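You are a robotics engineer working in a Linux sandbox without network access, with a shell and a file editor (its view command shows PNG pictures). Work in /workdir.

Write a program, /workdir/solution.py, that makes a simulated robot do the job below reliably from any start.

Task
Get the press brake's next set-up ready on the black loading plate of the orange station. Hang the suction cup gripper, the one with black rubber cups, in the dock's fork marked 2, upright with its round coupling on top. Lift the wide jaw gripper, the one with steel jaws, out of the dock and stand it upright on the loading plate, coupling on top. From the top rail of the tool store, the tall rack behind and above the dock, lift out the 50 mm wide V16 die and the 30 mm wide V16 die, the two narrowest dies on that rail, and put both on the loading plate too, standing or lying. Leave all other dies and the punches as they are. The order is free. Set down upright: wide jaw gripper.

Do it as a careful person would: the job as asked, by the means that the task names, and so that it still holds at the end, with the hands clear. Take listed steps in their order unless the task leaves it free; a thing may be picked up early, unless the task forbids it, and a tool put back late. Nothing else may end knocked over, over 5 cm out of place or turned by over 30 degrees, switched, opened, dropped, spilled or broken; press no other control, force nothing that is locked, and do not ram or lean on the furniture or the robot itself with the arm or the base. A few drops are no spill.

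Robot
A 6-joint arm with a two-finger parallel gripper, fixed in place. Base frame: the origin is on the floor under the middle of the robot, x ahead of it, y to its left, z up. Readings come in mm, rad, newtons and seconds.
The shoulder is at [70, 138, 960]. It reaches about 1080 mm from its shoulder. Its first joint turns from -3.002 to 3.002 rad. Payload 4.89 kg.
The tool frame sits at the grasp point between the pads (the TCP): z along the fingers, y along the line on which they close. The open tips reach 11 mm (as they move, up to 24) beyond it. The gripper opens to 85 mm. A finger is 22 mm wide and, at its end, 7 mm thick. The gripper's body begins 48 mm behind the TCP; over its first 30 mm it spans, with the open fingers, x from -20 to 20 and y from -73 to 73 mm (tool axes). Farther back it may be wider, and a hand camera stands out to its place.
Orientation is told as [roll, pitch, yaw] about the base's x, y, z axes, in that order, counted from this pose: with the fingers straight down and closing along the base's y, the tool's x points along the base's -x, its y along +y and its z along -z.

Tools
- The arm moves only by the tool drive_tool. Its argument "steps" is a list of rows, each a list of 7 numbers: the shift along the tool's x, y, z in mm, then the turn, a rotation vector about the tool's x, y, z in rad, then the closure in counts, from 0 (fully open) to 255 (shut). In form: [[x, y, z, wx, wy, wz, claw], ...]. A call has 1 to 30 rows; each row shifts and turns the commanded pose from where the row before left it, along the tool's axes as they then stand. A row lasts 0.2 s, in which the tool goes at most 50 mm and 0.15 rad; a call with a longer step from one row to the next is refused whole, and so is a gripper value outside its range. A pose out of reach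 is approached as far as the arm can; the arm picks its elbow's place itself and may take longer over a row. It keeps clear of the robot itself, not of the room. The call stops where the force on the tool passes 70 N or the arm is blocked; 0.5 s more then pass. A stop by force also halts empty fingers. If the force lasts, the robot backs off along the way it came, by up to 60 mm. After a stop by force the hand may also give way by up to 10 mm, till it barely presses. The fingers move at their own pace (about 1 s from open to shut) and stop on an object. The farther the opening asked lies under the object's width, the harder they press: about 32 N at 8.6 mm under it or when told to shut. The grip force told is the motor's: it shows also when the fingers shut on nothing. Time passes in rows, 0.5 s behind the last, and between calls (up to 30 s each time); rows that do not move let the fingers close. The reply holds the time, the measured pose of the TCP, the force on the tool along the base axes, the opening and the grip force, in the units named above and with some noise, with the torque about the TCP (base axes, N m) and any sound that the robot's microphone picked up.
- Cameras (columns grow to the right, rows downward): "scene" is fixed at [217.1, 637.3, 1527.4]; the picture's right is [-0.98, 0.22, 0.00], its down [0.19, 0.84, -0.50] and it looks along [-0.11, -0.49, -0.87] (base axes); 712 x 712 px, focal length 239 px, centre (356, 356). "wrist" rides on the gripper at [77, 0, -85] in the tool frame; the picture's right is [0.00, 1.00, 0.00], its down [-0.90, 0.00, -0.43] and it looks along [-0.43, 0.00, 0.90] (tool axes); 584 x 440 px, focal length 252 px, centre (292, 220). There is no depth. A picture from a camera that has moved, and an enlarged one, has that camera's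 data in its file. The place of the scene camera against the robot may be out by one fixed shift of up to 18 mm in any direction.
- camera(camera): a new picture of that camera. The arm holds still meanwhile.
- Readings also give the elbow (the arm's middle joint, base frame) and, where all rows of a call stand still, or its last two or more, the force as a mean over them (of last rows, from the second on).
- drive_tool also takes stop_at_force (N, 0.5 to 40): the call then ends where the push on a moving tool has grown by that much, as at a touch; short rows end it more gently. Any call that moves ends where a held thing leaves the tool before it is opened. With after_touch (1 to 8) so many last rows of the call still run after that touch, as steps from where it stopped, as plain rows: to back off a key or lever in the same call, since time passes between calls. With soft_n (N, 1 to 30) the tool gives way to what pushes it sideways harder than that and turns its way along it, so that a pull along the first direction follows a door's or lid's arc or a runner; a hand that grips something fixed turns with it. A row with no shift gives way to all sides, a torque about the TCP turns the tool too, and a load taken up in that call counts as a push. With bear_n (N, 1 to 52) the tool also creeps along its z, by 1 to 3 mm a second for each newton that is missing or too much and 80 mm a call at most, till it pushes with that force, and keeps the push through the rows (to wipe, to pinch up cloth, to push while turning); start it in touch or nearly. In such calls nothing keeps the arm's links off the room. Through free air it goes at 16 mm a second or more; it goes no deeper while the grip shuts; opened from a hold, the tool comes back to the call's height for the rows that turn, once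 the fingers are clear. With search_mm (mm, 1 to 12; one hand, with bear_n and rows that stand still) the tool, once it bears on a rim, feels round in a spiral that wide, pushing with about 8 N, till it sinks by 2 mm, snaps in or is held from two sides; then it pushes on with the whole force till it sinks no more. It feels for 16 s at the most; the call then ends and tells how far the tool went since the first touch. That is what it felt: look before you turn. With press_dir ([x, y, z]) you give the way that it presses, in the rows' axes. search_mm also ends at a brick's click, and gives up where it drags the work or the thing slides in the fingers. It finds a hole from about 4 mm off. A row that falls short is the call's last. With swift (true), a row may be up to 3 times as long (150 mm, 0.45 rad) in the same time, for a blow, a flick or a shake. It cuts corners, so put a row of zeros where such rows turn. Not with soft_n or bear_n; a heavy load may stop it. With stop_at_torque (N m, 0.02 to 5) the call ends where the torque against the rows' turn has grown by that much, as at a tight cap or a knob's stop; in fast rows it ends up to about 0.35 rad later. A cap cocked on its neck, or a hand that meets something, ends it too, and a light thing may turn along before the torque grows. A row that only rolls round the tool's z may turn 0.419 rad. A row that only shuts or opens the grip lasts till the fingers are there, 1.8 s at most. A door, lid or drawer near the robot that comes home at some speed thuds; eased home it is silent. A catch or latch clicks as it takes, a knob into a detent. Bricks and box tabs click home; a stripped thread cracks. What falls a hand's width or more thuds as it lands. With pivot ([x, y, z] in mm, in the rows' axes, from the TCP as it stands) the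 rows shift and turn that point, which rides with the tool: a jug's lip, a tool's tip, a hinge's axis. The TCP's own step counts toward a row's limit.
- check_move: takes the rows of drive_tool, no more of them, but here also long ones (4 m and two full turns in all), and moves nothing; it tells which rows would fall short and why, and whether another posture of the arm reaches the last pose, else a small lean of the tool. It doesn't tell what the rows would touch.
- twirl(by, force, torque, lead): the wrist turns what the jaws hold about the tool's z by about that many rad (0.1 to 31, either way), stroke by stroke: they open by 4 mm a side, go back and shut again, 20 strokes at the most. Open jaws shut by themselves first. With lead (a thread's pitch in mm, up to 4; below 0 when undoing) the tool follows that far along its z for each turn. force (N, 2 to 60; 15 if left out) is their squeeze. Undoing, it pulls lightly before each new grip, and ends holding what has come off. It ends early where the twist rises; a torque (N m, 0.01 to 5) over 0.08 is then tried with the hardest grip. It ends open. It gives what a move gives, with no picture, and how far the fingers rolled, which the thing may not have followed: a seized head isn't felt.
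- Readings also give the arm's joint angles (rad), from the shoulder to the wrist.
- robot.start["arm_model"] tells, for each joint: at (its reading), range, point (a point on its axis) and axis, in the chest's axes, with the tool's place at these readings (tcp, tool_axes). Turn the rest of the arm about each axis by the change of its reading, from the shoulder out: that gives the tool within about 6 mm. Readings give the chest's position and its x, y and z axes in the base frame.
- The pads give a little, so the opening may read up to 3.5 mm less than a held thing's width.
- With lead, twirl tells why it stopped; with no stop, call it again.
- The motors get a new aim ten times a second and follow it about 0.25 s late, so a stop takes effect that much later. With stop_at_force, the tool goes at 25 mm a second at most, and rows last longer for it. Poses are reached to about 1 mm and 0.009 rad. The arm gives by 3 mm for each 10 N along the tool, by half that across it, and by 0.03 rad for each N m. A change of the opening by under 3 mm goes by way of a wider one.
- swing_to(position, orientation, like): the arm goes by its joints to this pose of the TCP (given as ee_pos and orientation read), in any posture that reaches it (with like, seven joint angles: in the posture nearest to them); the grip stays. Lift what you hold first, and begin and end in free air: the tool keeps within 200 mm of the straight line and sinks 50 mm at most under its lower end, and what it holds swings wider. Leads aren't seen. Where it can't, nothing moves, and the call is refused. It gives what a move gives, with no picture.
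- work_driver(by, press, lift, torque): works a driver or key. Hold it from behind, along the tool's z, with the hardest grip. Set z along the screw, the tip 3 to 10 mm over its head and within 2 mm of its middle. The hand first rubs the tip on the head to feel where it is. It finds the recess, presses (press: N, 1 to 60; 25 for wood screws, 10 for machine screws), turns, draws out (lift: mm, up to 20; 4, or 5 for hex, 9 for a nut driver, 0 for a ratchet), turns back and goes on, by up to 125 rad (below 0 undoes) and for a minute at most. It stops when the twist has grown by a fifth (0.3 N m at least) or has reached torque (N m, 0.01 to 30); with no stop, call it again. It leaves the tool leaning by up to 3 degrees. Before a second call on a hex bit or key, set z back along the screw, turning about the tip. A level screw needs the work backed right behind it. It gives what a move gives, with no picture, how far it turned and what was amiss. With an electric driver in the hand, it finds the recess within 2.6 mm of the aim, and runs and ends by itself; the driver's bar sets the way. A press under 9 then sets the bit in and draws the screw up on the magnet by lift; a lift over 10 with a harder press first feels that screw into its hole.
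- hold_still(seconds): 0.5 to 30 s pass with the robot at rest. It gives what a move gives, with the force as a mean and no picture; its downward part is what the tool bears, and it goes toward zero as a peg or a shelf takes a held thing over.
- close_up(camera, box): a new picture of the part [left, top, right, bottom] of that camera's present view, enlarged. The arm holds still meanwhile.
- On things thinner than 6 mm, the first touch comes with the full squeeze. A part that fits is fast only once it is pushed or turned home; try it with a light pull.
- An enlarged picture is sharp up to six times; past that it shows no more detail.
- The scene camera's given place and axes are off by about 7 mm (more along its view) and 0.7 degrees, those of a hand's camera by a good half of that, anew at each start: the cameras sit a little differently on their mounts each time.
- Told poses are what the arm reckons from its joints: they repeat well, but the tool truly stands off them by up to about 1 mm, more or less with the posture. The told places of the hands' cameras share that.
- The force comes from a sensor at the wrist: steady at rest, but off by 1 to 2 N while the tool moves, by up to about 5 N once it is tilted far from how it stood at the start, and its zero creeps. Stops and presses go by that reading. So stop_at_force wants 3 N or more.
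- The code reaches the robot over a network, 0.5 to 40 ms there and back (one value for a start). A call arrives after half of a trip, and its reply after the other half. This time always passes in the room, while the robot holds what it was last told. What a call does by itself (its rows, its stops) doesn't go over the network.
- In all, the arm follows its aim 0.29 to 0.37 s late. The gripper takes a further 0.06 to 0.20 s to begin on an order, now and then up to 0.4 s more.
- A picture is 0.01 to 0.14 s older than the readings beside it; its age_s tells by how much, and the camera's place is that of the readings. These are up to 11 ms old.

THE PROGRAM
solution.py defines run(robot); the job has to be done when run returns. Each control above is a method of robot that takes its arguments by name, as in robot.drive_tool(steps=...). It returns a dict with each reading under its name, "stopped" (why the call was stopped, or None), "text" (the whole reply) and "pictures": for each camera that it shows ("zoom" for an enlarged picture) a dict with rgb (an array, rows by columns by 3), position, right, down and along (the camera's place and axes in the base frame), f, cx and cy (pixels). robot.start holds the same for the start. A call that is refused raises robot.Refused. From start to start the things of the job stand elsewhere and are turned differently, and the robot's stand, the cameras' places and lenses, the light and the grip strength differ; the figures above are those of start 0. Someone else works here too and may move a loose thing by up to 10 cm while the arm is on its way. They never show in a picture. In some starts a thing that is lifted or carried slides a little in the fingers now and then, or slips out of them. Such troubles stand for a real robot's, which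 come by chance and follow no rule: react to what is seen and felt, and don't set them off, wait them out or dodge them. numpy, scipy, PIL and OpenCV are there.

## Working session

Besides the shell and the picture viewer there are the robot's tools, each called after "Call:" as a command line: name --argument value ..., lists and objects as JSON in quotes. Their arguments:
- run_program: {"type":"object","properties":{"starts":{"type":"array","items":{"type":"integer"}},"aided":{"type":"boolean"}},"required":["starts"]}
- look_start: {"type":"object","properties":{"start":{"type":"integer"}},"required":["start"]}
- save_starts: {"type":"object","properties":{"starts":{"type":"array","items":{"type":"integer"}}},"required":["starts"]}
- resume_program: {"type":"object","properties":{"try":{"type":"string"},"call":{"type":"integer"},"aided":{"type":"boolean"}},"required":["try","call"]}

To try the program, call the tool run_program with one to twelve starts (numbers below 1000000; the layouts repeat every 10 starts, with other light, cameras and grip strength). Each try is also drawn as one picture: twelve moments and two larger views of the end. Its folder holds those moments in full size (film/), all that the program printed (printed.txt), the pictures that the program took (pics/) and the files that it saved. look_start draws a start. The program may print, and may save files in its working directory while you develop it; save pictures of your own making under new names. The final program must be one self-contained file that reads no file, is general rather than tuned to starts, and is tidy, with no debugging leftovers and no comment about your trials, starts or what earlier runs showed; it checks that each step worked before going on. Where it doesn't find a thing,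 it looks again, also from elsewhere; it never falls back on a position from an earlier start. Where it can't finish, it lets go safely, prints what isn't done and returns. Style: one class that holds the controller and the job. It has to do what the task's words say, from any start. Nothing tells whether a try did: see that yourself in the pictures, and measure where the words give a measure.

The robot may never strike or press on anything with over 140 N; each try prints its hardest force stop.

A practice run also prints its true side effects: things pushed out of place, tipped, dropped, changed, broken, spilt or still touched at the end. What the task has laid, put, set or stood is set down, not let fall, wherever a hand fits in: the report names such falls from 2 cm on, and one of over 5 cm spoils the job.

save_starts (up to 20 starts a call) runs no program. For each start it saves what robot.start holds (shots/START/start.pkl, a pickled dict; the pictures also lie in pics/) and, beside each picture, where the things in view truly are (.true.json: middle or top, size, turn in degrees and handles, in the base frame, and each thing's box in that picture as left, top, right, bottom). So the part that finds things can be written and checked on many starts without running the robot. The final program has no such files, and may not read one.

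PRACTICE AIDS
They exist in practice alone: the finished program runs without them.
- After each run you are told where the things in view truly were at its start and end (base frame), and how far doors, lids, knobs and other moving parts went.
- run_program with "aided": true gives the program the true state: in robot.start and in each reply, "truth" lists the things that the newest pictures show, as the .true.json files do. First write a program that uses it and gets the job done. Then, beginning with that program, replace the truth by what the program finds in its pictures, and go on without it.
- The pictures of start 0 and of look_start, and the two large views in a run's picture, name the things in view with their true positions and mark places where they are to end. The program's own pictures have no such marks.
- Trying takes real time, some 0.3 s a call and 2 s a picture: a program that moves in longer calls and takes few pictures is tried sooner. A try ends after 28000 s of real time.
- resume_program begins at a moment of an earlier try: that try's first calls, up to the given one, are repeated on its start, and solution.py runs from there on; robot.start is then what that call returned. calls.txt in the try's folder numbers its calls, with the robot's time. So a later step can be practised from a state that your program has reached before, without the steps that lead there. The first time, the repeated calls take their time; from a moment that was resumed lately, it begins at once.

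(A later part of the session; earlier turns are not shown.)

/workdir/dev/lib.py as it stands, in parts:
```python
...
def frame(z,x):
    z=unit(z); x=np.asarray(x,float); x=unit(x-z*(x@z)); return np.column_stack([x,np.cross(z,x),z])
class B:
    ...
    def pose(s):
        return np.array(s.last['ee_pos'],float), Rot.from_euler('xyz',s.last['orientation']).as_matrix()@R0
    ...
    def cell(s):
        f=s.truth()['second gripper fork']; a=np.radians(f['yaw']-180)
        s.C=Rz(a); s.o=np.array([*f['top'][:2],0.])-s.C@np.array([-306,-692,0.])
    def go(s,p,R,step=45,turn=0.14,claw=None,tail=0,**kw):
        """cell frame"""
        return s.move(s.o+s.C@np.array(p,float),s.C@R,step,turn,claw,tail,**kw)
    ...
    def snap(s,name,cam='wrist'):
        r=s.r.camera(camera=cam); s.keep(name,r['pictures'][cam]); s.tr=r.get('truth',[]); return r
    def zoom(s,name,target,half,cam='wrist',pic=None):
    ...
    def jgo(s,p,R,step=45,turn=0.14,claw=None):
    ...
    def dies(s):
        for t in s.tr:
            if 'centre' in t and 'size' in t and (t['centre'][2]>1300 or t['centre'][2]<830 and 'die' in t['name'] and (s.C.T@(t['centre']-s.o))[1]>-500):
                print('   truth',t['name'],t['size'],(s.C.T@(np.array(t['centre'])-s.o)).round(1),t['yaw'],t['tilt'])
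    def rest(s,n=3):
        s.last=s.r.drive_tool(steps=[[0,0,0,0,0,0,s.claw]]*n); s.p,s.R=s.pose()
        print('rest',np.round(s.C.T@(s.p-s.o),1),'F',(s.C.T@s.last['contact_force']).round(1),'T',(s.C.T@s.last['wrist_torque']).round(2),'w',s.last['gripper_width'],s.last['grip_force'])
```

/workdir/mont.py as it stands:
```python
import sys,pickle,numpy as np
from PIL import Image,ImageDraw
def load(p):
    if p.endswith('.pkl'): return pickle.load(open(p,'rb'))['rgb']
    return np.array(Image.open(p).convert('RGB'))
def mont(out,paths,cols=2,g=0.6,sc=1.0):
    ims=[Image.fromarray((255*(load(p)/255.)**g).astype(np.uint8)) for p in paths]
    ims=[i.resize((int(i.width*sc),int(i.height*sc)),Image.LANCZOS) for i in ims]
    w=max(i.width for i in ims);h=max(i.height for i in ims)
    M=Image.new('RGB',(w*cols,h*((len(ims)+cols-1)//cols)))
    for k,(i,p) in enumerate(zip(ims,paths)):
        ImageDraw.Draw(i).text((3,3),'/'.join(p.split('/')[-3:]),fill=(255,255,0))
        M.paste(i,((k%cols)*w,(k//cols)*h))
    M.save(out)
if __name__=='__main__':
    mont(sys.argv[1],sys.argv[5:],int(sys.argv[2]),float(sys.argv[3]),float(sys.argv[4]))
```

Call:
resume_program --try "007_start2" --call 35 --aided true

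```text
start 2: the program ran to its end; ended at 90 s after 26 calls; force stops 0; side effects: top die is still touched; picture: runs/009_start2/film.png
truly, at the start (base frame, mm): suction cup gripper middle [725.0, 314.0, 867.0], turned -163.0 degrees; second gripper fork top [394.0, -432.0, 668.0], turned 180.0 degrees; wide jaw gripper middle [545.0, -432.0, 735.0], turned -180.0 degrees; black loading plate top [700.0, 260.0, 800.0], turned 180.0 degrees; vee-sixteen die middle [345.0, -780.0, 1415.0], turned 180.0 degrees; vee-sixteen die middle [284.0, -780.0, 1415.0], turned 180.0 degrees; tool lift middle [57.0, -687.0, 1129.0], slid to -0.0 (shut 0.0, open 420.0); vee-twenty die middle [346.0, -780.0, 1151.0], turned 180.0 degrees; vee-twenty die middle [207.0, -780.0, 1151.0], turned 180.0 degrees; vee-twenty die middle [423.0, -780.0, 1151.0], turned 180.0 degrees; vee-twenty die middle [426.0, -780.0, 892.0], turned 180.0 degrees; vee-twenty die middle [147.0, -780.0, 892.0], turned 180.0 degrees; vee-sixteen die middle [139.0, -780.0, 1151.0], turned 180.0 degrees; vee-twenty die middle [526.0, -780.0, 1151.0], turned 180.0 degrees
truly, at the end (base frame, mm): suction cup gripper middle [725.0, 314.0, 867.0], turned -163.0 degrees; second gripper fork top [394.0, -432.0, 668.0], turned 180.0 degrees; wide jaw gripper middle [545.0, -432.0, 735.0], turned -180.0 degrees; black loading plate top [700.0, 260.0, 800.0], turned 180.0 degrees; vee-sixteen die middle [343.0, -781.0, 1415.0], turned -180.0 degrees; vee-sixteen die middle [735.0, 190.0, 814.0], turned -90.0 degrees; vee-sixteen die middle [422.0, -780.0, 1415.0], turned -180.0 degrees; vee-sixteen die middle [525.0, -780.0, 1415.0], turned 180.0 degrees; vee-twenty die middle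 [310.0, -780.0, 1151.0], turned 180.0 degrees; vee-twenty die middle [285.0, -780.0, 1151.0], turned 180.0 degrees; vee-twenty die middle [346.0, -780.0, 1151.0], turned 180.0 degrees; vee-twenty die middle [255.0, -780.0, 1151.0], turned 180.0 degrees; vee-twenty die middle [230.0, -780.0, 1151.0], turned 180.0 degrees; vee-twenty die middle [207.0, -780.0, 1151.0], turned 180.0 degrees; vee-twenty die middle [423.0, -780.0, 1151.0], turned 180.0 degrees; vee-sixteen die middle [139.0, -780.0, 1151.0], turned 180.0 degrees
truly, parts that move: tool lift slides from 0 (shut) to 420 (open) mm: -0 at the start, -0 to -0 on the way, -0 at the end
he commanded pose now lies on the row's line, as far along as the tool got []
rest [ -367.6 -1035.   1382.2] F [-0.9 -2.8  1.9] T [0.23 0.19 0.36] w 85.1 0.0
   truth vee-sixteen die [50.0, 28.0, 160.0] [ -355. -1040.  1415.] 180.0 0
   truth vee-sixteen die [30.0, 28.0, 160.0] [ 35. -70. 814.] -90.0 90
   truth vee-sixteen die [100.0, 28.0, 160.0] [ -278. -1040.  1415.] -180.0 0
   truth vee-sixteen die [100.0, 28.0, 160.0] [ -175. -1040.  1415.] 180.0 0
0 [ -324.7 -1027.6  1382.6] [2.5, 7.2, -0.6] 85.5 None 67.8
1 [ -326.3 -1027.7  1382.5] [4.3, 5.6, 1.5] 85.5 None 69.5
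2 [ -327.  -1027.5  1382.7] [4.4, 5.8, 1.3] 85.5 None 71.2
3 [ -330.1 -1028.5  1382.7] [1.7, 5.0, 1.3] 85.5 None 72.9
4 [ -330.5 -1028.2  1382.9] [3.3, 6.3, 1.2] 85.5 None 74.6
   truth vee-sixteen die [50.0, 28.0, 160.0] [ -356. -1041.  1415.] 180.0 0
   truth vee-sixteen die [30.0, 28.0, 160.0] [ 35. -70. 814.] -90.0 90
   truth vee-sixteen die [100.0, 28.0, 160.0] [ -278. -1040.  1415.] -180.0 0
   truth vee-sixteen die [100.0, 28.0, 160.0] [ -175. -1040.  1415.] 180.0 0
5 [ -331.7 -1028.   1382.9] [5.1, 5.8, 1.3] 85.5 None 76.3
6 [ -333.2 -1027.5  1383.2] [4.4, 5.6, 1.7] 85.5 None 78.0
7 [ -334.9 -1027.6  1383.5] [4.8, 6.1, 1.5] 85.5 None 79.7
   truth vee-sixteen die [50.0, 28.0, 160.0] [ -357. -1041.  1415.] 180.0 0
   truth vee-sixteen die [30.0, 28.0, 160.0] [ 35. -70. 814.] -90.0 90
   truth vee-sixteen die [100.0, 28.0, 160.0] [ -278. -1040.  1415.] -180.0 0
   truth vee-sixteen die [100.0, 28.0, 160.0] [ -175. -1040.  1415.] 180.0 0
8 [ -336.3 -1027.5  1383.5] [4.7, 6.0, 1.7] 85.5 None 81.4
9 [ -338.1 -1027.6  1383.5] [4.6, 4.9, 1.6] 85.5 None 83.1
   truth vee-sixteen die [50.0, 28.0, 160.0] [ -357. -1041.  1415.] 180.0 0
   truth vee-sixteen die [30.0, 28.0, 160.0] [ 35. -70. 814.] -90.0 90
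   truth vee-sixteen die [100.0, 28.0, 160.0] [ -278. -1040.  1415.] -180.0 0
   truth vee-sixteen die [100.0, 28.0, 160.0] [ -175. -1040.  1415.] 180.0 0
10 [ -341.8 -1027.5  1383.9] [4.7, 5.9, 1.7] 85.5 None 84.8
11 [ -344.3 -1027.7  1383.9] [4.9, 6.1, 1.1] 85.5 None 86.5
12 [ -346.8 -1027.6  1383.8] [4.6, 6.3, 0.9] 85.5 None 88.2
13 [ -349.8 -1027.9  1383.8] [4.7, 5.7, 0.7] 85.5 None 89.9
   truth vee-sixteen die [50.0, 28.0, 160.0] [ -357. -1041.  1415.] -180.0 0
   truth vee-sixteen die [30.0, 28.0, 160.0] [ 35. -70. 814.] -90.0 90
   truth vee-sixteen die [100.0, 28.0, 160.0] [ -278. -1040.  1415.] -180.0 0
   truth vee-sixteen die [100.0, 28.0, 160.0] [ -175. -1040.  1415.] 180.0 0
```

```bash
cd /workdir; r=$(ls -d runs/* | tail -1); cat $r/printed.txt | grep -v "punch\|-175\.\|814" | cut -c1-250; python3 mont.py v/m1.png 2 0.5 1.2 $r/{f1,g4,g9,g13}.pkl
```

```text
move-> [-367.8 -947.8 1381.9] err [ 0.4  0.2 -0.1] [-0.002  0.     0.   ] q [-1.494, 0.234, 0.0, 1.571, 3.377, 1.213, 0.0] F [-0.7, -3.2, 2.1] T [0.27, 0.21, 0.31] w 85.1 0.1 t 57.6 None []
move-> [ -368.  -1022.6  1381.5] err [ 0.2  0.4 -0.5] [0.002 0.    0.   ] q [-1.506, 0.405, 0.0, 1.342, 3.316, 1.197, 0.0] F [-0.6, -3.1, 2.0] T [0.26, 0.18, 0.27] w 85.1 0.0 t 59.5 None []
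move-> [ -367.9 -1026.4  1382.9] err [ 0.3 -0.4  0.9] [ 0.002 -0.001 -0.   ] q [-1.506, 0.412, 0.0, 1.328, 3.311, 1.197, 0.0] F [-0.7, -3.2, 1.8] T [0.21, 0.17, 0.3] w 85.1 0.1 t 60.4 None []
rest [ -367.9 -1026.4  1382.7] F [-0.8 -3.1  1.6] T [0.17 0.15 0.31] w 85.1 0.0
move-> [ -367.8 -1035.1  1382.2] err [0.4 7.9 0.2] [0.004 0.    0.   ] q [-1.508, 0.433, 0.0, 1.299, 3.304, 1.194, 0.0] F [-0.9, -2.2, 1.8] T [0.23, 0.19, 0.31] w 85.1 0.0 t 64.8 stopped in row 13: the force on the tool changed by as much as was aske
rest [ -367.6 -1035.   1382.2] F [-0.9 -2.8  1.9] T [0.23 0.19 0.36] w 85.1 0.0
   truth vee-sixteen die [50.0, 28.0, 160.0] [ -355. -1040.  1415.] 180.0 0
   truth vee-sixteen die [100.0, 28.0, 160.0] [ -278. -1040.  1415.] -180.0 0
0 [ -324.7 -1027.6  1382.6] [2.5, 7.2, -0.6] 85.5 None 67.8
1 [ -326.3 -1027.7  1382.5] [4.3, 5.6, 1.5] 85.5 None 69.5
2 [ -327.  -1027.5  1382.7] [4.4, 5.8, 1.3] 85.5 None 71.2
3 [ -330.1 -1028.5  1382.7] [1.7, 5.0, 1.3] 85.5 None 72.9
4 [ -330.5 -1028.2  1382.9] [3.3, 6.3, 1.2] 85.5 None 74.6
   truth vee-sixteen die [50.0, 28.0, 160.0] [ -356. -1041.  1415.] 180.0 0
   truth vee-sixteen die [100.0, 28.0, 160.0] [ -278. -1040.  1415.] -180.0 0
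5 [ -331.7 -1028.   1382.9] [5.1, 5.8, 1.3] 85.5 None 76.3
6 [ -333.2 -1027.5  1383.2] [4.4, 5.6, 1.7] 85.5 None 78.0
7 [ -334.9 -1027.6  1383.5] [4.8, 6.1, 1.5] 85.5 None 79.7
   truth vee-sixteen die [50.0, 28.0, 160.0] [ -357. -1041.  1415.] 180.0 0
   truth vee-sixteen die [100.0, 28.0, 160.0] [ -278. -1040.  1415.] -180.0 0
8 [ -336.3 -1027.5  1383.5] [4.7, 6.0, 1.7] 85.5 None 81.4
9 [ -338.1 -1027.6  1383.5] [4.6, 4.9, 1.6] 85.5 None 83.1
   truth vee-sixteen die [50.0, 28.0, 160.0] [ -357. -1041.  1415.] 180.0 0
   truth vee-sixteen die [100.0, 28.0, 160.0] [ -278. -1040.  1415.] -180.0 0
10 [ -341.8 -1027.5  1383.9] [4.7, 5.9, 1.7] 85.5 None 84.8
11 [ -344.3 -1027.7  1383.9] [4.9, 6.1, 1.1] 85.5 None 86.5
12 [ -346.8 -1027.6  1383.8] [4.6, 6.3, 0.9] 85.5 None 88.2
13 [ -349.8 -1027.9  1383.8] [4.7, 5.7, 0.7] 85.5 None 89.9
   truth vee-sixteen die [50.0, 28.0, 160.0] [ -357. -1041.  1415.] -180.0 0
   truth vee-sixteen die [100.0, 28.0, 160.0] [ -278. -1040.  1415.] -180.0 0
```

View /workdir/v/m1.png

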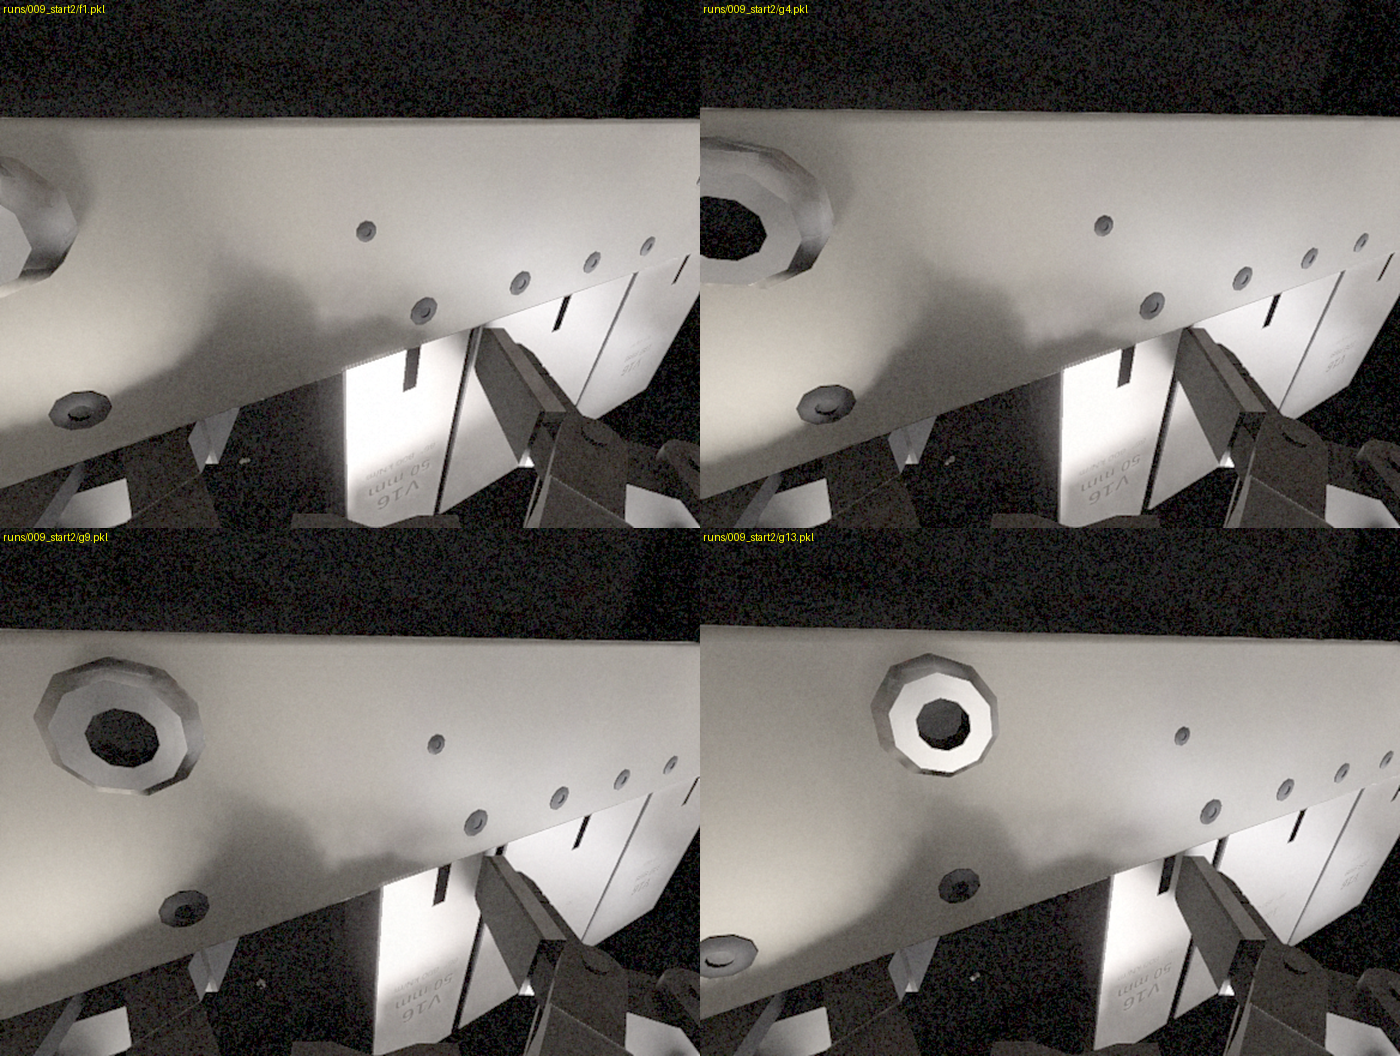

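```bash
cd /workdir; cat > dev/e4.py <<'E'
def run(robot):
    b=B(robot); b.C=np.eye(3); b.o=np.array([700,260,0.])
    a=np.radians(42)
    H=frame([np.sin(a),-np.cos(a),0],[0,0,-1])
    tip=np.array([0,-7,24.])
    def at(x,y,z=1374): return np.array([x,y,z])-H@tip
    b.go(at(-323,-940),H,claw=255); b.go(at(-323,-1012),H,step=15); b.go(at(-323,-1018),H); b.rest()
    b.go(at(-323,-1035),H,step=1,stop_at_force=3); b.rest(); b.snap('f1'); b.dies()
    pd=[float(v) for v in H.T@[0,-1,0]]
    N=6
    for k in range(16):
        st=[float(v) for v in H.T@[-0.5 if k<10 else -1,0,0]]
        b.last=robot.drive_tool(steps=[st+[0,0,0,255]]*3+[[0]*6+[255]]*2,bear_n=N,press_dir=pd)
        p,R=b.pose()
        print(k,(p+R@tip-b.o).round(1),b.last['contact_force'],b.last['gripper_width'],b.last['stopped'],b.last['clock'])
        if k in (4,7,9,15):
            b.snap('g%d'%k); b.dies()
E
cat dev/lib.py dev/e4.py > solution.py
```

```text
(no output)
```

Call:
resume_program --try "007_start2" --call 35 --aided true

```text
start 2: the program ran to its end; ended at 93 s after 27 calls; force stops 0; side effects: top die is still touched; picture: runs/010_start2/film.png
truly, at the start (base frame, mm): suction cup gripper middle [725.0, 314.0, 867.0], turned -163.0 degrees; second gripper fork top [394.0, -432.0, 668.0], turned 180.0 degrees; wide jaw gripper middle [545.0, -432.0, 735.0], turned -180.0 degrees; black loading plate top [700.0, 260.0, 800.0], turned 180.0 degrees; vee-sixteen die middle [345.0, -780.0, 1415.0], turned 180.0 degrees; vee-sixteen die middle [284.0, -780.0, 1415.0], turned 180.0 degrees; tool lift middle [57.0, -687.0, 1129.0], slid to -0.0 (shut 0.0, open 420.0); vee-twenty die middle [346.0, -780.0, 1151.0], turned 180.0 degrees; vee-twenty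 die middle [207.0, -780.0, 1151.0], turned 180.0 degrees; vee-twenty die middle [423.0, -780.0, 1151.0], turned 180.0 degrees; vee-twenty die middle [426.0, -780.0, 892.0], turned 180.0 degrees; vee-twenty die middle [147.0, -780.0, 892.0], turned 180.0 degrees; vee-sixteen die middle [139.0, -780.0, 1151.0], turned 180.0 degrees; vee-twenty die middle [526.0, -780.0, 1151.0], turned 180.0 degrees
truly, at the end (base frame, mm): suction cup gripper middle [725.0, 314.0, 867.0], turned -163.0 degrees; second gripper fork top [394.0, -432.0, 668.0], turned 180.0 degrees; wide jaw gripper middle [545.0, -432.0, 735.0], turned -180.0 degrees; black loading plate top [700.0, 260.0, 800.0], turned 180.0 degrees; vee-sixteen die middle [344.0, -781.0, 1415.0], turned -180.0 degrees; vee-sixteen die middle [735.0, 190.0, 814.0], turned -90.0 degrees; vee-sixteen die middle [422.0, -780.0, 1415.0], turned -180.0 degrees; vee-sixteen die middle [525.0, -780.0, 1415.0], turned 180.0 degrees; vee-twenty die middle [346.0, -780.0, 1151.0], turned 180.0 degrees; vee-twenty die middle [310.0, -780.0, 1151.0], turned 180.0 degrees; vee-twenty die middle [285.0, -780.0, 1151.0], turned 180.0 degrees; vee-twenty die middle [255.0, -780.0, 1151.0], turned 180.0 degrees; vee-twenty die middle [423.0, -780.0, 1151.0], turned 180.0 degrees; vee-twenty die middle [230.0, -780.0, 1151.0], turned 180.0 degrees; vee-twenty die middle [207.0, -780.0, 1151.0], turned 180.0 degrees; vee-twenty die middle [526.0, -780.0, 1151.0], turned 180.0 degrees
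truly, parts that move: tool lift slides from 0 (shut) to 420 (open) mm: -0 at the start, -0 to -0 on the way, -0 at the end
74.2] F [-1.4 -3.4  2.3] T [0.26 0.27 0.52] w 0.0 27.6
   truth vee-sixteen die [50.0, 28.0, 160.0] [ -355. -1040.  1415.] 180.0 0
   truth vee-sixteen die [30.0, 28.0, 160.0] [ 35. -70. 814.] -90.0 90
   truth vee-sixteen die [100.0, 28.0, 160.0] [ -278. -1040.  1415.] -180.0 0
   truth vee-sixteen die [100.0, 28.0, 160.0] [ -175. -1040.  1415.] 180.0 0
0 [ -323.5 -1028.1  1374.6] [0.0, 4.4, 1.3] 0.0 None 67.8
1 [ -323.5 -1028.2  1374.7] [2.8, 6.9, 0.2] 0.0 None 69.5
2 [ -325.  -1028.3  1375.1] [3.2, 4.5, 1.5] 0.0 None 71.2
3 [ -325.5 -1028.2  1375.1] [4.4, 5.9, 0.9] 0.0 None 72.8
4 [ -326.6 -1028.3  1375.3] [4.4, 5.8, 1.1] 0.0 None 74.5
   truth vee-sixteen die [50.0, 28.0, 160.0] [ -355. -1040.  1415.] 180.0 0
   truth vee-sixteen die [30.0, 28.0, 160.0] [ 35. -70. 814.] -90.0 90
   truth vee-sixteen die [100.0, 28.0, 160.0] [ -278. -1040.  1415.] -180.0 0
   truth vee-sixteen die [100.0, 28.0, 160.0] [ -175. -1040.  1415.] 180.0 0
5 [ -329.5 -1028.5  1375.8] [1.9, 5.7, 1.5] 0.0 None 76.3
6 [ -330.3 -1028.5  1375.6] [4.5, 6.0, 2.9] 0.0 None 78.0
7 [ -331.  -1028.3  1375.8] [4.8, 6.8, 1.6] 0.0 None 79.6
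   truth vee-sixteen die [50.0, 28.0, 160.0] [ -356. -1041.  1415.] 180.0 0
   truth vee-sixteen die [30.0, 28.0, 160.0] [ 35. -70. 814.] -90.0 90
   truth vee-sixteen die [100.0, 28.0, 160.0] [ -278. -1040.  1415.] -180.0 0
   truth vee-sixteen die [100.0, 28.0, 160.0] [ -175. -1040.  1415.] 180.0 0
8 [ -332.8 -1028.4  1375.7] [4.9, 6.0, 1.5] 0.0 None 81.4
9 [ -334.4 -1028.4  1375.7] [4.8, 7.9, 1.0] 0.0 None 83.0
   truth vee-sixteen die [50.0, 28.0, 160.0] [ -356. -1041.  1415.] 180.0 0
   truth vee-sixteen die [30.0, 28.0, 160.0] [ 35. -70. 814.] -90.0 90
   truth vee-sixteen die [100.0, 28.0, 160.0] [ -278. -1040.  1415.] -180.0 0
   truth vee-sixteen die [100.0, 28.0, 160.0] [ -175. -1040.  1415.] 180.0 0
10 [ -337.7 -1028.4  1375.6] [4.4, 5.3, 1.8] 0.0 None 84.8
11 [ -340.8 -1028.3  1375.6] [4.3, 5.3, 1.9] 0.0 None 86.5
12 [ -342.7 -1028.2  1375.5] [4.5, 6.0, 1.5] 0.0 None 88.2
13 [ -346.3 -1028.4  1375.5] [4.2, 5.2, 3.3] 0.0 None 89.8
14 [ -349.6 -1028.4  1375.2] [4.8, 5.8, 1.0] 0.0 None 91.5
15 [ -352.4 -1028.3  1375.8] [4.5, 5.6, 3.2] 0.0 None 93.2
   truth vee-sixteen die [50.0, 28.0, 160.0] [ -356. -1041.  1415.] -180.0 0
   truth vee-sixteen die [30.0, 28.0, 160.0] [ 35. -70. 814.] -90.0 90
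   truth vee-sixteen die [100.0, 28.0, 160.0] [ -278. -1040.  1415.] -180.0 0
   truth vee-sixteen die [100.0, 28.0, 160.0] [ -175. -1040.  1415.] 180.0 0
```

```bash
cd /workdir; r=$(ls -d runs/* | tail -1); cat $r/printed.txt | head -8| cut -c1-250; python3 mont.py v/m1.png 2 0.5 1 $r/{f1,g4,g9,g15}.pkl
```

```text
move-> [-333.9 -916.9 1373.6] err [-0.   0.6 -0.4] [-0.003 -0.006  0.002] q [-1.548, 0.236, 0.0, 1.588, 3.384, 0.864, -0.009] F [-1.5, -3.5, 2.2] T [0.24, 0.24, 0.51] w 0.0 28.5 t 57.8 None []
move-> [-333.3 -989.5 1374.3] err [ 0.6 -0.   0.3] [-0.002 -0.     0.002] q [-1.552, 0.407, 0.0, 1.36, 3.335, 0.857, -0.003] F [-1.3, -3.5, 2.2] T [0.26, 0.25, 0.48] w 0.0 28.1 t 59.5 None []
move-> [-333.4 -995.8 1374.4] err [ 0.5 -0.3  0.4] [ 0.009  0.001 -0.006] q [-1.555, 0.424, 0.0, 1.335, 3.33, 0.846, 0.007] F [-1.4, -3.6, 2.1] T [0.21, 0.24, 0.52] w 0.0 28.5 t 60.4 None []
rest [-333.4 -995.8 1374.2] F [-1.5 -3.5  2. ] T [0.19 0.23 0.51] w 0.0 28.1
move-> [ -334.4 -1005.   1374.1] err [-0.5  7.5  0.1] [-0.     0.     0.002] q [-1.553, 0.442, 0.0, 1.309, 3.321, 0.855, -0.002] F [-1.1, -3.2, 2.2] T [0.25, 0.25, 0.47] w 0.0 27.8 t 64.8 stopped in row 13: the force on the tool changed by as much as
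rest [ -334.3 -1004.9  1374.2] F [-1.4 -3.4  2.3] T [0.26 0.27 0.52] w 0.0 27.6
   truth vee-sixteen die [50.0, 28.0, 160.0] [ -355. -1040.  1415.] 180.0 0
   truth vee-sixteen die [30.0, 28.0, 160.0] [ 35. -70. 814.] -90.0 90
```

View /workdir/v/m1.png

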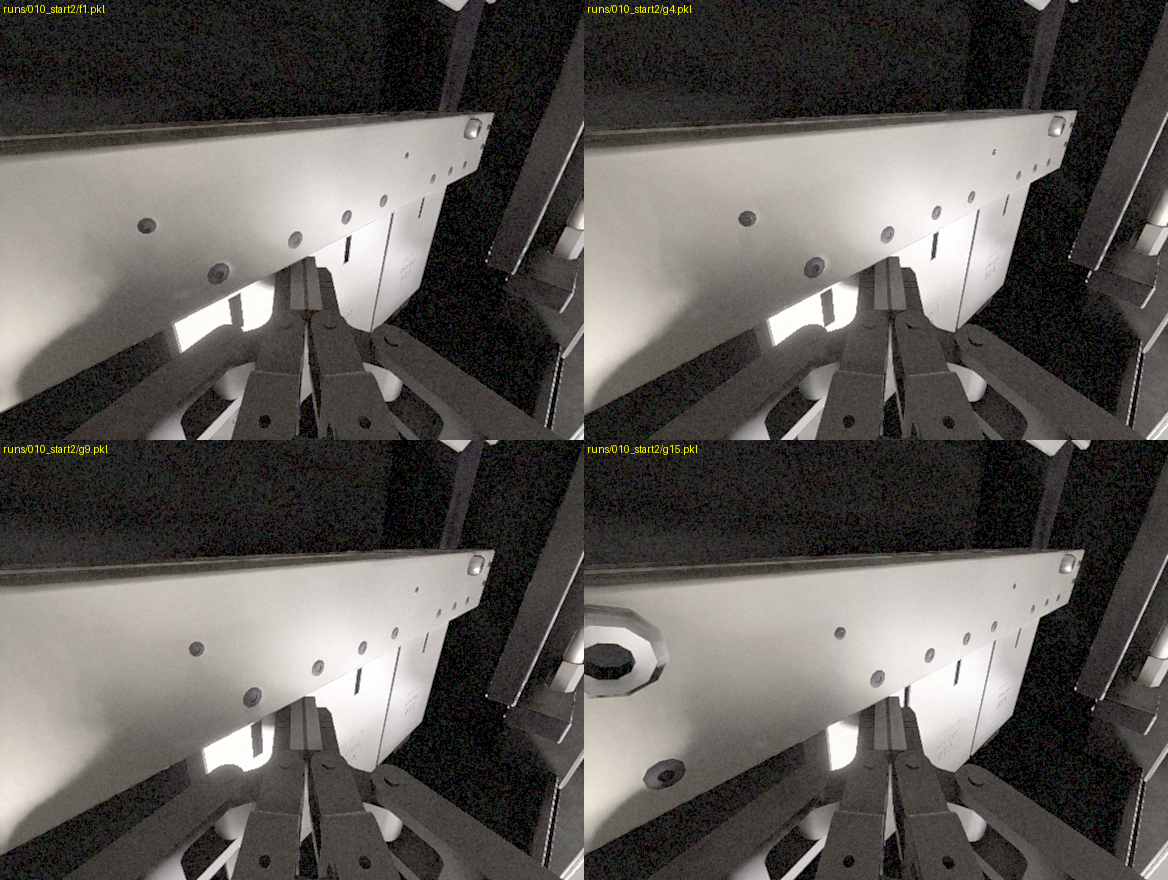

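```bash
cd /workdir; head -12 runs/007_start2/calls.txt; cat > dev/e4.py <<'E'
def run(robot):
    b=B(robot); b.C=np.eye(3); b.o=np.array([700,260,0.])
    H=frame([0,-1,0],[0,0,-1])
    b.go([-440,-950,1378],H,claw=255); b.go([-450,-1025,1378],H,step=10); b.go([-442,-1025,1378],H); b.rest()
    for k in range(12):
        b.last=robot.drive_tool(steps=[[0,0.3,0,0,0,0,255]]*4)
        print(k,(b.pose()[0]-b.o).round(1),b.last['contact_force'],b.last['wrist_torque'])
    b.rest(); b.snap('f1'); b.dies()
    b.go([-460,-1025,1378],H); b.rest()
    b.go([-460,-1025,1355],H,step=1,stop_at_force=3); b.rest()
    b.go([-460,-1025,1378],H); b.go([-460,-960,1378],H); b.go([-460,-960,1335],H)
    b.go([-460,-1000,1335],H,step=2,stop_at_force=3); b.rest()
E
cat dev/lib.py dev/e4.py > solution.py
```

```text
1 4.1 s drive_tool
2 6.0 s drive_tool
3 7.5 s drive_tool
4 7.6 s camera
5 8.8 s drive_tool
6 12.3 s drive_tool
7 13.6 s drive_tool
8 13.6 s camera
9 15.3 s drive_tool
10 16.6 s drive_tool
11 16.6 s camera
12 18.9 s drive_tool
```

Call:
resume_program --try "007_start2" --call 2 --aided true

```text
start 2: the program ran to its end; ended at 46 s after 27 calls; force stops 0; side effects: none; picture: runs/011_start2/film.png
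truly, at the start (base frame, mm): suction cup gripper middle [725.0, 314.0, 867.0], turned -163.0 degrees; second gripper fork top [394.0, -432.0, 668.0], turned 180.0 degrees; wide jaw gripper middle [545.0, -432.0, 735.0], turned -180.0 degrees; black loading plate top [700.0, 260.0, 800.0], turned 180.0 degrees; vee-sixteen die middle [345.0, -780.0, 1415.0], turned 180.0 degrees; vee-sixteen die middle [284.0, -780.0, 1415.0], turned 180.0 degrees; tool lift middle [57.0, -687.0, 1129.0], slid to -0.0 (shut 0.0, open 420.0); vee-twenty die middle [346.0, -780.0, 1151.0], turned 180.0 degrees; vee-twenty die middle [207.0, -780.0, 1151.0], turned 180.0 degrees; vee-twenty die middle [423.0, -780.0, 1151.0], turned 180.0 degrees; vee-twenty die middle [426.0, -780.0, 892.0], turned 180.0 degrees; vee-twenty die middle [147.0, -780.0, 892.0], turned 180.0 degrees; vee-sixteen die middle [139.0, -780.0, 1151.0], turned 180.0 degrees; vee-twenty die middle [526.0, -780.0, 1151.0], turned 180.0 degrees
truly, at the end (base frame, mm): suction cup gripper middle [725.0, 314.0, 867.0], turned -163.0 degrees; second gripper fork top [394.0, -432.0, 668.0], turned 180.0 degrees; wide jaw gripper middle [545.0, -432.0, 735.0], turned -180.0 degrees; black loading plate top [700.0, 260.0, 800.0], turned 180.0 degrees; vee-sixteen die middle [345.0, -780.0, 1415.0], turned 180.0 degrees; vee-sixteen die middle [298.0, -780.0, 1415.0], turned 178.0 degrees; gooseneck punch middle [137.0, -769.0, 1415.0], turned 180.0 degrees; vee-twenty die middle [230.0, -780.0, 1151.0], turned 180.0 degrees; vee-twenty die middle [255.0, -780.0, 1151.0], turned 180.0 degrees; vee-twenty die middle [285.0, -780.0, 1151.0], turned 180.0 degrees; vee-twenty die middle [310.0, -780.0, 1151.0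], turned 180.0 degrees; vee-sixteen die middle [422.0, -780.0, 1415.0], turned 180.0 degrees; vee-sixteen die middle [139.0, -780.0, 1151.0], turned 180.0 degrees; vee-twenty die middle [346.0, -780.0, 1151.0], turned 180.0 degrees; gooseneck punch middle [34.0, -769.0, 1415.0], turned 180.0 degrees; vee-twenty die middle [423.0, -780.0, 1151.0], turned 180.0 degrees
truly, parts that move: tool lift slides from 0 (shut) to 420 (open) mm: -0 at the start, -0 to -0 on the way, -0 at the end
, 0.05, -0.02]
7 [ -434.1 -1025.3  1378.7] [-3.6, -2.7, 3.6] [0.2, 0.02, -0.03]
8 [ -432.6 -1025.2  1378.4] [-3.2, -2.0, 3.0] [0.18, 0.02, -0.04]
9 [ -431.7 -1025.4  1378.6] [-2.6, -2.2, 1.4] [0.11, 0.04, -0.05]
10 [ -429.7 -1024.8  1378.5] [-3.0, -1.7, 1.5] [0.17, 0.03, -0.03]
11 [ -428.7 -1025.   1378.7] [-3.0, -1.9, 1.7] [0.16, 0.02, -0.04]
rest [ -428.7 -1025.   1378.7] F [-2.9 -2.1  1.7] T [ 0.17  0.02 -0.04] w 0.0 28.1
   truth vee-sixteen die [50.0, 28.0, 160.0] [ -355. -1040.  1415.] 180.0 0
   truth vee-sixteen die [30.0, 28.0, 160.0] [ -402. -1040.  1415.] 178.0 0
   truth gooseneck punch [100.0, 50.0, 160.0] [ -563. -1029.  1415.] 180.0 0
   truth vee-sixteen die [100.0, 28.0, 160.0] [ -278. -1040.  1415.] 180.0 0
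   truth vee-sixteen die [100.0, 28.0, 160.0] [ -175. -1040.  1415.] 180.0 0
move-> [ -459.2 -1025.7  1377.4] err [ 0.8 -0.7 -0.6] [-0.     0.     0.002] q [-1.482, 0.37, 0.0, 1.403, 3.346, 1.66, -0.002] F [0.5, -2.5, 1.2] T [0.16, 0.07, -0.03] w 0.0 28.1 t 32.0 None []
rest [ -459.  -1025.6  1377.5] F [ 0.4 -2.2  1.5] T [ 0.19  0.06 -0.04] w 0.0 27.7
move-> [ -458.9 -1025.1  1367.4] err [ 1.1 -0.1 12.4] [-0.001  0.    -0.   ] q [-1.482, 0.374, 0.0, 1.424, 3.368, 1.662, -0.002] F [0.2, -2.0, 2.2] T [0.23, 0.05, 0.0] w 0.0 28.1 t 36.4 stopped in row 13: the force on the tool changed by as much as was asked; the commanded pose now lies on the row's line, as far along as the tool got []
rest [ -458.9 -1025.2  1367.5] F [ 0.4 -2.5  1.9] T [ 0.22  0.04 -0.03] w 0.0 28.1
move-> [ -460.6 -1025.1  1377.9] err [-0.6 -0.1 -0.1] [0.008 0.001 0.001] q [-1.487, 0.367, 0.0, 1.407, 3.346, 1.648, -0.002] F [0.5, -2.2, 1.6] T [0.21, 0.06, -0.06] w 0.0 28.4 t 38.7 None []
move-> [-459.3 -960.3 1377.7] err [ 0.7 -0.3 -0.3] [-0.     0.001  0.001] q [-1.471, 0.223, 0.0, 1.597, 3.395, 1.672, -0.002] F [0.3, -2.8, 1.7] T [0.23, 0.07, -0.02] w 0.0 28.0 t 39.8 None []
move-> [-459.7 -959.8 1335.5] err [0.3 0.2 0.5] [-0.002  0.001 -0.002] q [-1.471, 0.251, 0.0, 1.674, 3.498, 1.672, 0.002] F [0.4, -2.5, 1.5] T [0.2, 0.05, -0.04] w 0.0 27.5 t 40.8 None []
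move-> [-459.9 -985.9 1334.4] err [ 0.1 14.1 -0.6] [-0.002 -0.001 -0.005] q [-1.477, 0.309, 0.0, 1.602, 3.48, 1.667, 0.005] F [0.3, -1.6, 1.6] T [0.22, 0.07, 0.01] w 0.0 28.3 t 44.5 stopped in row 16: the force on the tool changed by as much as was asked; the commanded pose now lies on the row's line, as far along as the tool got []
rest [-459.8 -985.7 1335.6] F [ 0.4 -2.1  1.5] T [ 0.19  0.05 -0.02] w 0.0 27.5
```

```bash
cd /workdir; r=$(ls -d runs/* | tail -1); cat $r/printed.txt | head -18| cut -c1-250
```

```text
move-> [-440.3 -950.8 1378.2] err [-0.3 -0.8  0.2] [ 0.001 -0.001  0.001] q [-1.428, 0.218, 0.0, 1.599, 3.388, 1.716, -0.002] F [0.5, -1.8, 1.6] T [0.23, 0.05, -0.07] w 0.0 27.9 t 7.5 None []
move-> [ -449.8 -1024.3  1378.5] err [0.2 0.7 0.5] [-0.    -0.001  0.002] q [-1.464, 0.374, 0.0, 1.395, 3.339, 1.679, -0.002] F [0.4, -2.2, 1.5] T [0.2, 0.05, -0.02] w 0.0 28.4 t 9.8 None []
move-> [ -442.8 -1025.3  1378.6] err [-0.8 -0.3  0.6] [-0.001 -0.     0.002] q [-1.452, 0.382, 0.0, 1.382, 3.335, 1.691, -0.002] F [-2.3, -1.6, 0.8] T [0.16, 0.05, 0.06] w 0.0 27.9 t 10.7 None []
rest [ -442.8 -1025.3  1378.6] F [-2.8 -1.7  1. ] T [0.16 0.04 0.08] w 0.0 28.3
0 [ -442.3 -1025.6  1378.8] [-3.7, -2.5, 3.2] [0.19, 0.02, 0.04]
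1 [ -440.4 -1025.   1378.5] [-3.0, -2.1, 1.5] [0.17, 0.05, -0.02]
2 [ -439.7 -1025.2  1378.7] [-3.1, -2.4, 1.6] [0.15, 0.04, -0.01]
3 [ -438.4 -1025.3  1378.4] [-3.4, -2.6, 3.0] [0.19, 0.03, -0.01]
4 [ -437.4 -1025.3  1378.8] [-3.2, -1.9, 2.1] [0.2, 0.04, 0.0]
5 [ -436.2 -1024.9  1378.7] [-3.2, -2.2, 2.0] [0.21, 0.04, 0.0]
6 [ -434.6 -1025.3  1378.6] [-3.1, -2.1, 2.0] [0.2, 0.05, -0.02]
7 [ -434.1 -1025.3  1378.7] [-3.6, -2.7, 3.6] [0.2, 0.02, -0.03]
8 [ -432.6 -1025.2  1378.4] [-3.2, -2.0, 3.0] [0.18, 0.02, -0.04]
9 [ -431.7 -1025.4  1378.6] [-2.6, -2.2, 1.4] [0.11, 0.04, -0.05]
10 [ -429.7 -1024.8  1378.5] [-3.0, -1.7, 1.5] [0.17, 0.03, -0.03]
11 [ -428.7 -1025.   1378.7] [-3.0, -1.9, 1.7] [0.16, 0.02, -0.04]
rest [ -428.7 -1025.   1378.7] F [-2.9 -2.1  1.7] T [ 0.17  0.02 -0.04] w 0.0 28.1
   truth vee-sixteen die [50.0, 28.0, 160.0] [ -355. -1040.  1415.] 180.0 0
```

```bash
cd /workdir; cat > dev/e4.py <<'E'
def run(robot):
    b=B(robot); b.C=np.eye(3); b.o=np.array([700,260,0.])
    a=np.radians(36)
    H=frame([np.sin(a),-np.cos(a),0],[0,0,-1])
    cl=30
    tip=np.array([0,37.8,14.])
    def at(x,y,z=1383): return np.array([x,y,z])-H@tip
    b.go(at(-325,-940),H,claw=cl); b.go(at(-325,-1012),H,step=15); b.go(at(-325,-1018),H); b.rest()
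    b.go(at(-325,-1035),H,step=1,stop_at_force=3); b.rest(); b.snap('f1'); b.dies()
    pd=[float(v) for v in H.T@[0,-1,0]]
    N=7
    for k in range(22):
        st=[float(v) for v in H.T@[-0.3 if k<14 else -1,0,0]]
        b.last=robot.drive_tool(steps=[st+[0,0,0,cl]]*3+[[0]*6+[cl]]*2,bear_n=N,press_dir=pd)
        p,R=b.pose()
        print(k,(p+R@tip-b.o).round(1),b.last['contact_force'],b.last['gripper_width'],b.last['stopped'],b.last['clock'])
        if k in (6,9,13,21):
            b.snap('g%d'%k); b.dies()
E
sed -i "s/if 'centre' in t and 'size' in t and (t\['centre'\]\[2\]>1300 or/if 'centre' in t and 'size' in t and (t['centre'][2]>1300 and 'die' in t['name'] and (s.C.T@(t['centre']-s.o))[0]<-200 or 0 and/" dev/lib.py; cat dev/lib.py dev/e4.py > solution.py
```

```text
(no output)
```

Call:
resume_program --try "007_start2" --call 35 --aided true

```text
start 2: the program ran to its end; ended at 104 s after 33 calls; force stops 0; side effects: top die is still touched; picture: runs/012_start2/film.png
truly, at the start (base frame, mm): suction cup gripper middle [725.0, 314.0, 867.0], turned -163.0 degrees; second gripper fork top [394.0, -432.0, 668.0], turned 180.0 degrees; wide jaw gripper middle [545.0, -432.0, 735.0], turned -180.0 degrees; black loading plate top [700.0, 260.0, 800.0], turned 180.0 degrees; vee-sixteen die middle [345.0, -780.0, 1415.0], turned 180.0 degrees; vee-sixteen die middle [284.0, -780.0, 1415.0], turned 180.0 degrees; tool lift middle [57.0, -687.0, 1129.0], slid to -0.0 (shut 0.0, open 420.0); vee-twenty die middle [346.0, -780.0, 1151.0], turned 180.0 degrees; vee-twenty die middle [207.0, -780.0, 1151.0], turned 180.0 degrees; vee-twenty die middle [423.0, -780.0, 1151.0], turned 180.0 degrees; vee-twenty die middle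 [426.0, -780.0, 892.0], turned 180.0 degrees; vee-twenty die middle [147.0, -780.0, 892.0], turned 180.0 degrees; vee-sixteen die middle [139.0, -780.0, 1151.0], turned 180.0 degrees; vee-twenty die middle [526.0, -780.0, 1151.0], turned 180.0 degrees
truly, at the end (base frame, mm): suction cup gripper middle [725.0, 314.0, 867.0], turned -163.0 degrees; second gripper fork top [394.0, -432.0, 668.0], turned 180.0 degrees; wide jaw gripper middle [545.0, -432.0, 735.0], turned -180.0 degrees; black loading plate top [700.0, 260.0, 800.0], turned 180.0 degrees; vee-sixteen die middle [318.0, -781.0, 1415.0], turned 180.0 degrees; vee-sixteen die middle [735.0, 190.0, 814.0], turned -90.0 degrees; vee-sixteen die middle [422.0, -780.0, 1415.0], turned -180.0 degrees; vee-sixteen die middle [525.0, -780.0, 1415.0], turned 180.0 degrees; vee-twenty die middle [310.0, -780.0, 1151.0], turned 180.0 degrees; vee-twenty die middle [285.0, -780.0, 1151.0], turned 180.0 degrees; vee-twenty die middle [346.0, -780.0, 1151.0], turned 180.0 degrees; vee-twenty die middle [255.0, -780.0, 1151.0], turned 180.0 degrees; vee-twenty die middle [230.0, -780.0, 1151.0], turned 180.0 degrees; vee-twenty die middle [207.0, -780.0, 1151.0], turned 180.0 degrees; vee-twenty die middle [423.0, -780.0, 1151.0], turned 180.0 degrees; vee-sixteen die middle [139.0, -780.0, 1151.0], turned 180.0 degrees
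truly, parts that move: tool lift slides from 0 (shut) to 420 (open) mm: -0 at the start, -0 to -0 on the way, -0 at the end
ove-> [ -363.1 -1038.2  1383.9] err [0.7 7.7 0.9] [ 0.007  0.001 -0.001] q [-1.571, 0.476, 0.0, 1.232, 3.281, 0.935, 0.002] F [-1.8, -1.8, 1.9] T [0.25, 0.25, 0.55] w 76.0 0.5 t 65.1 stopped in row 15: the force on the tool changed by as much as was asked; the commanded pose now lies on the row's line, as far along as the tool got []
rest [ -363.1 -1038.2  1383.9] F [-1.9 -1.7  2.4] T [0.26 0.23 0.54] w 76.0 0.3
   truth vee-sixteen die [50.0, 28.0, 160.0] [ -355. -1040.  1415.] 180.0 0
   truth vee-sixteen die [100.0, 28.0, 160.0] [ -278. -1040.  1415.] -180.0 0
0 [ -324.6 -1028.   1383.9] [-0.2, 6.7, 1.5] 77.5 None 68.1
1 [ -324.6 -1028.2  1383.9] [1.0, 7.7, 0.9] 77.5 None 69.8
2 [ -324.6 -1028.3  1383.8] [4.2, 7.1, 1.4] 77.5 None 71.5
3 [ -325.5 -1028.2  1383.9] [3.4, 7.0, 1.1] 77.5 None 73.2
4 [ -325.6 -1028.3  1383.9] [4.3, 7.2, 1.0] 77.5 None 74.8
5 [ -326.3 -1028.3  1383.8] [3.9, 7.5, 0.9] 77.5 None 76.5
6 [ -327.4 -1028.3  1384. ] [4.5, 7.1, 1.3] 77.5 None 78.2
   truth vee-sixteen die [50.0, 28.0, 160.0] [ -355. -1040.  1415.] 180.0 0
   truth vee-sixteen die [100.0, 28.0, 160.0] [ -278. -1040.  1415.] -180.0 0
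7 [ -328.2 -1028.2  1384.1] [4.3, 7.2, 1.0] 77.5 None 80.0
8 [ -330.4 -1029.4  1384. ] [1.4, 7.3, 1.2] 77.5 None 81.6
9 [ -330.5 -1029.5  1384.1] [4.6, 6.9, 1.9] 77.5 None 83.3
   truth vee-sixteen die [50.0, 28.0, 160.0] [ -357. -1041.  1415.] 180.0 0
   truth vee-sixteen die [100.0, 28.0, 160.0] [ -278. -1040.  1415.] -180.0 0
10 [ -330.9 -1029.6  1384.3] [4.2, 7.0, 1.5] 77.5 None 85.1
11 [ -330.8 -1029.6  1384.3] [5.6, 5.8, 2.0] 77.5 None 86.7
12 [ -331.  -1029.6  1384.3] [6.9, 6.2, 1.4] 77.5 None 88.4
13 [ -332.5 -1029.8  1384.5] [5.5, 6.9, 1.8] 77.9 None 90.1
   truth vee-sixteen die [50.0, 28.0, 160.0] [ -359. -1042.  1415.] 180.0 1
   truth vee-sixteen die [100.0, 28.0, 160.0] [ -278. -1040.  1415.] -180.0 0
14 [ -334.7 -1029.7  1384.8] [7.0, 6.9, 1.3] 77.9 None 91.8
15 [ -337.6 -1029.8  1384.4] [8.0, 7.5, 2.7] 77.9 None 93.5
16 [ -341.2 -1030.1  1385.2] [6.6, 6.8, 3.4] 77.5 None 95.2
17 [ -344.7 -1029.9  1385.2] [6.8, 6.6, 3.6] 77.5 None 96.9
18 [ -347.6 -1030.   1384.9] [6.8, 6.8, 3.9] 77.9 None 98.6
19 [ -350.5 -1029.9  1385.3] [6.5, 6.5, 3.4] 77.5 None 100.3
20 [ -353.1 -1030.   1385.3] [7.0, 6.1, 4.0] 77.5 None 102.0
21 [ -355.6 -1030.6  1385.3] [8.4, 6.8, 3.9] 77.9 None 103.6
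   truth vee-sixteen die [50.0, 28.0, 160.0] [ -382. -1041.  1415.] 180.0 0
   truth vee-sixteen die [100.0, 28.0, 160.0] [ -278. -1040.  1415.] -180.0 0
```

```bash
cd /workdir; r=$(ls -d runs/* | tail -1); cat $r/printed.txt | head -16| cut -c1-150
```

```text
move-> [-363.  -950.  1382.8] err [ 0.8  0.9 -0.2] [-0.003 -0.003  0.002] q [-1.567, 0.265, 0.0, 1.529, 3.36, 0.949, -0.003] F [-1.3, -3.3, 2.2] T [0.
move-> [ -364.1 -1023.7  1382.9] err [-0.3 -0.8 -0.1] [-0.002 -0.003  0.002] q [-1.571, 0.438, 0.0, 1.29, 3.295, 0.944, -0.003] F [-1.0, -3.7, 2.1] T 
move-> [ -364.3 -1028.6  1383.2] err [-0.5  0.3  0.2] [0.007 0.008 0.002] q [-1.574, 0.456, 0.0, 1.271, 3.304, 0.932, 0.003] F [-1.2, -3.6, 1.9] T [0.
rest [ -364.3 -1028.6  1383. ] F [-1.3 -3.3  1.9] T [0.21 0.2  0.46] w 75.6 0.0
move-> [ -363.1 -1038.2  1383.9] err [0.7 7.7 0.9] [ 0.007  0.001 -0.001] q [-1.571, 0.476, 0.0, 1.232, 3.281, 0.935, 0.002] F [-1.8, -1.8, 1.9] T [0.
rest [ -363.1 -1038.2  1383.9] F [-1.9 -1.7  2.4] T [0.26 0.23 0.54] w 76.0 0.3
   truth vee-sixteen die [50.0, 28.0, 160.0] [ -355. -1040.  1415.] 180.0 0
   truth vee-sixteen die [100.0, 28.0, 160.0] [ -278. -1040.  1415.] -180.0 0
0 [ -324.6 -1028.   1383.9] [-0.2, 6.7, 1.5] 77.5 None 68.1
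1 [ -324.6 -1028.2  1383.9] [1.0, 7.7, 0.9] 77.5 None 69.8
2 [ -324.6 -1028.3  1383.8] [4.2, 7.1, 1.4] 77.5 None 71.5
3 [ -325.5 -1028.2  1383.9] [3.4, 7.0, 1.1] 77.5 None 73.2
4 [ -325.6 -1028.3  1383.9] [4.3, 7.2, 1.0] 77.5 None 74.8
5 [ -326.3 -1028.3  1383.8] [3.9, 7.5, 0.9] 77.5 None 76.5
6 [ -327.4 -1028.3  1384. ] [4.5, 7.1, 1.3] 77.5 None 78.2
   truth vee-sixteen die [50.0, 28.0, 160.0] [ -355. -1040.  1415.] 180.0 0
```

```bash
cd /workdir; cat > dev/e5.py <<'E'
def run(robot):
    b=B(robot); b.cell()
    def D(deg,tilt=0):
        a=np.radians(deg); x=np.array([np.cos(a),np.sin(a),0]); t=np.radians(tilt)
        return frame(np.array([0,0,-np.cos(t)])-x*np.sin(t),x)
    def view(name,target,dist,R,half=None,zt=None):
        al=R@np.array([-0.43,0,0.903])
        p=np.array(target)-al*dist-R@np.array([77,0,-85])
        b.jgo(p,R); b.go(p,R,tail=1); r=b.snap(name)
        for k,(t,h) in enumerate(zt or []): b.zoom(name+'_z%d'%k,t,h,pic=r['pictures']['wrist'])
    b.jgo([-150,-350,1150],D(180))
    for i,(deg,tilt,d) in enumerate([(180,0,380),(270,0,360),(330,0,360),(240,-25,340),(120,-10,380),(75,0,380),(270,20,380)]):
        view('p%d'%i,[25,5,800],d,D(deg,tilt),zt=[([25,5,800],110)])
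    b.jgo([-150,-350,1150],D(180))
    for i,(deg,tilt,d) in enumerate([(90,0,300),(180,0,300),(45,0,300),(135,15,280),(80,25,300),(0,-10,300)]):
        view('k%d'%i,[-230,-710,780],d,D(deg,tilt),zt=[([-306,-720,780],70),([-155,-710,770],70)])
    b.jgo([-300,-600,1150],D(100))
    for i,(p,z) in enumerate([([-380,-820,1400],[0,-1,0]),([-380,-850,1480],[0,-1,-0.4]),([-450,-850,1420],[0.4,-1,0]),([-300,-850,1420],[-0.4,-1,0])]):
        R=frame(z,[0,0,-1]); b.jgo(p,R); b.go(p,R,tail=1); r=b.snap('r%d'%i); b.zoom('r%d_z0'%i,[-380,-1026,1400],110,pic=r['pictures']['wrist'])
E
cat dev/lib.py dev/e5.py > solution.py
```

```text
(no output)
```

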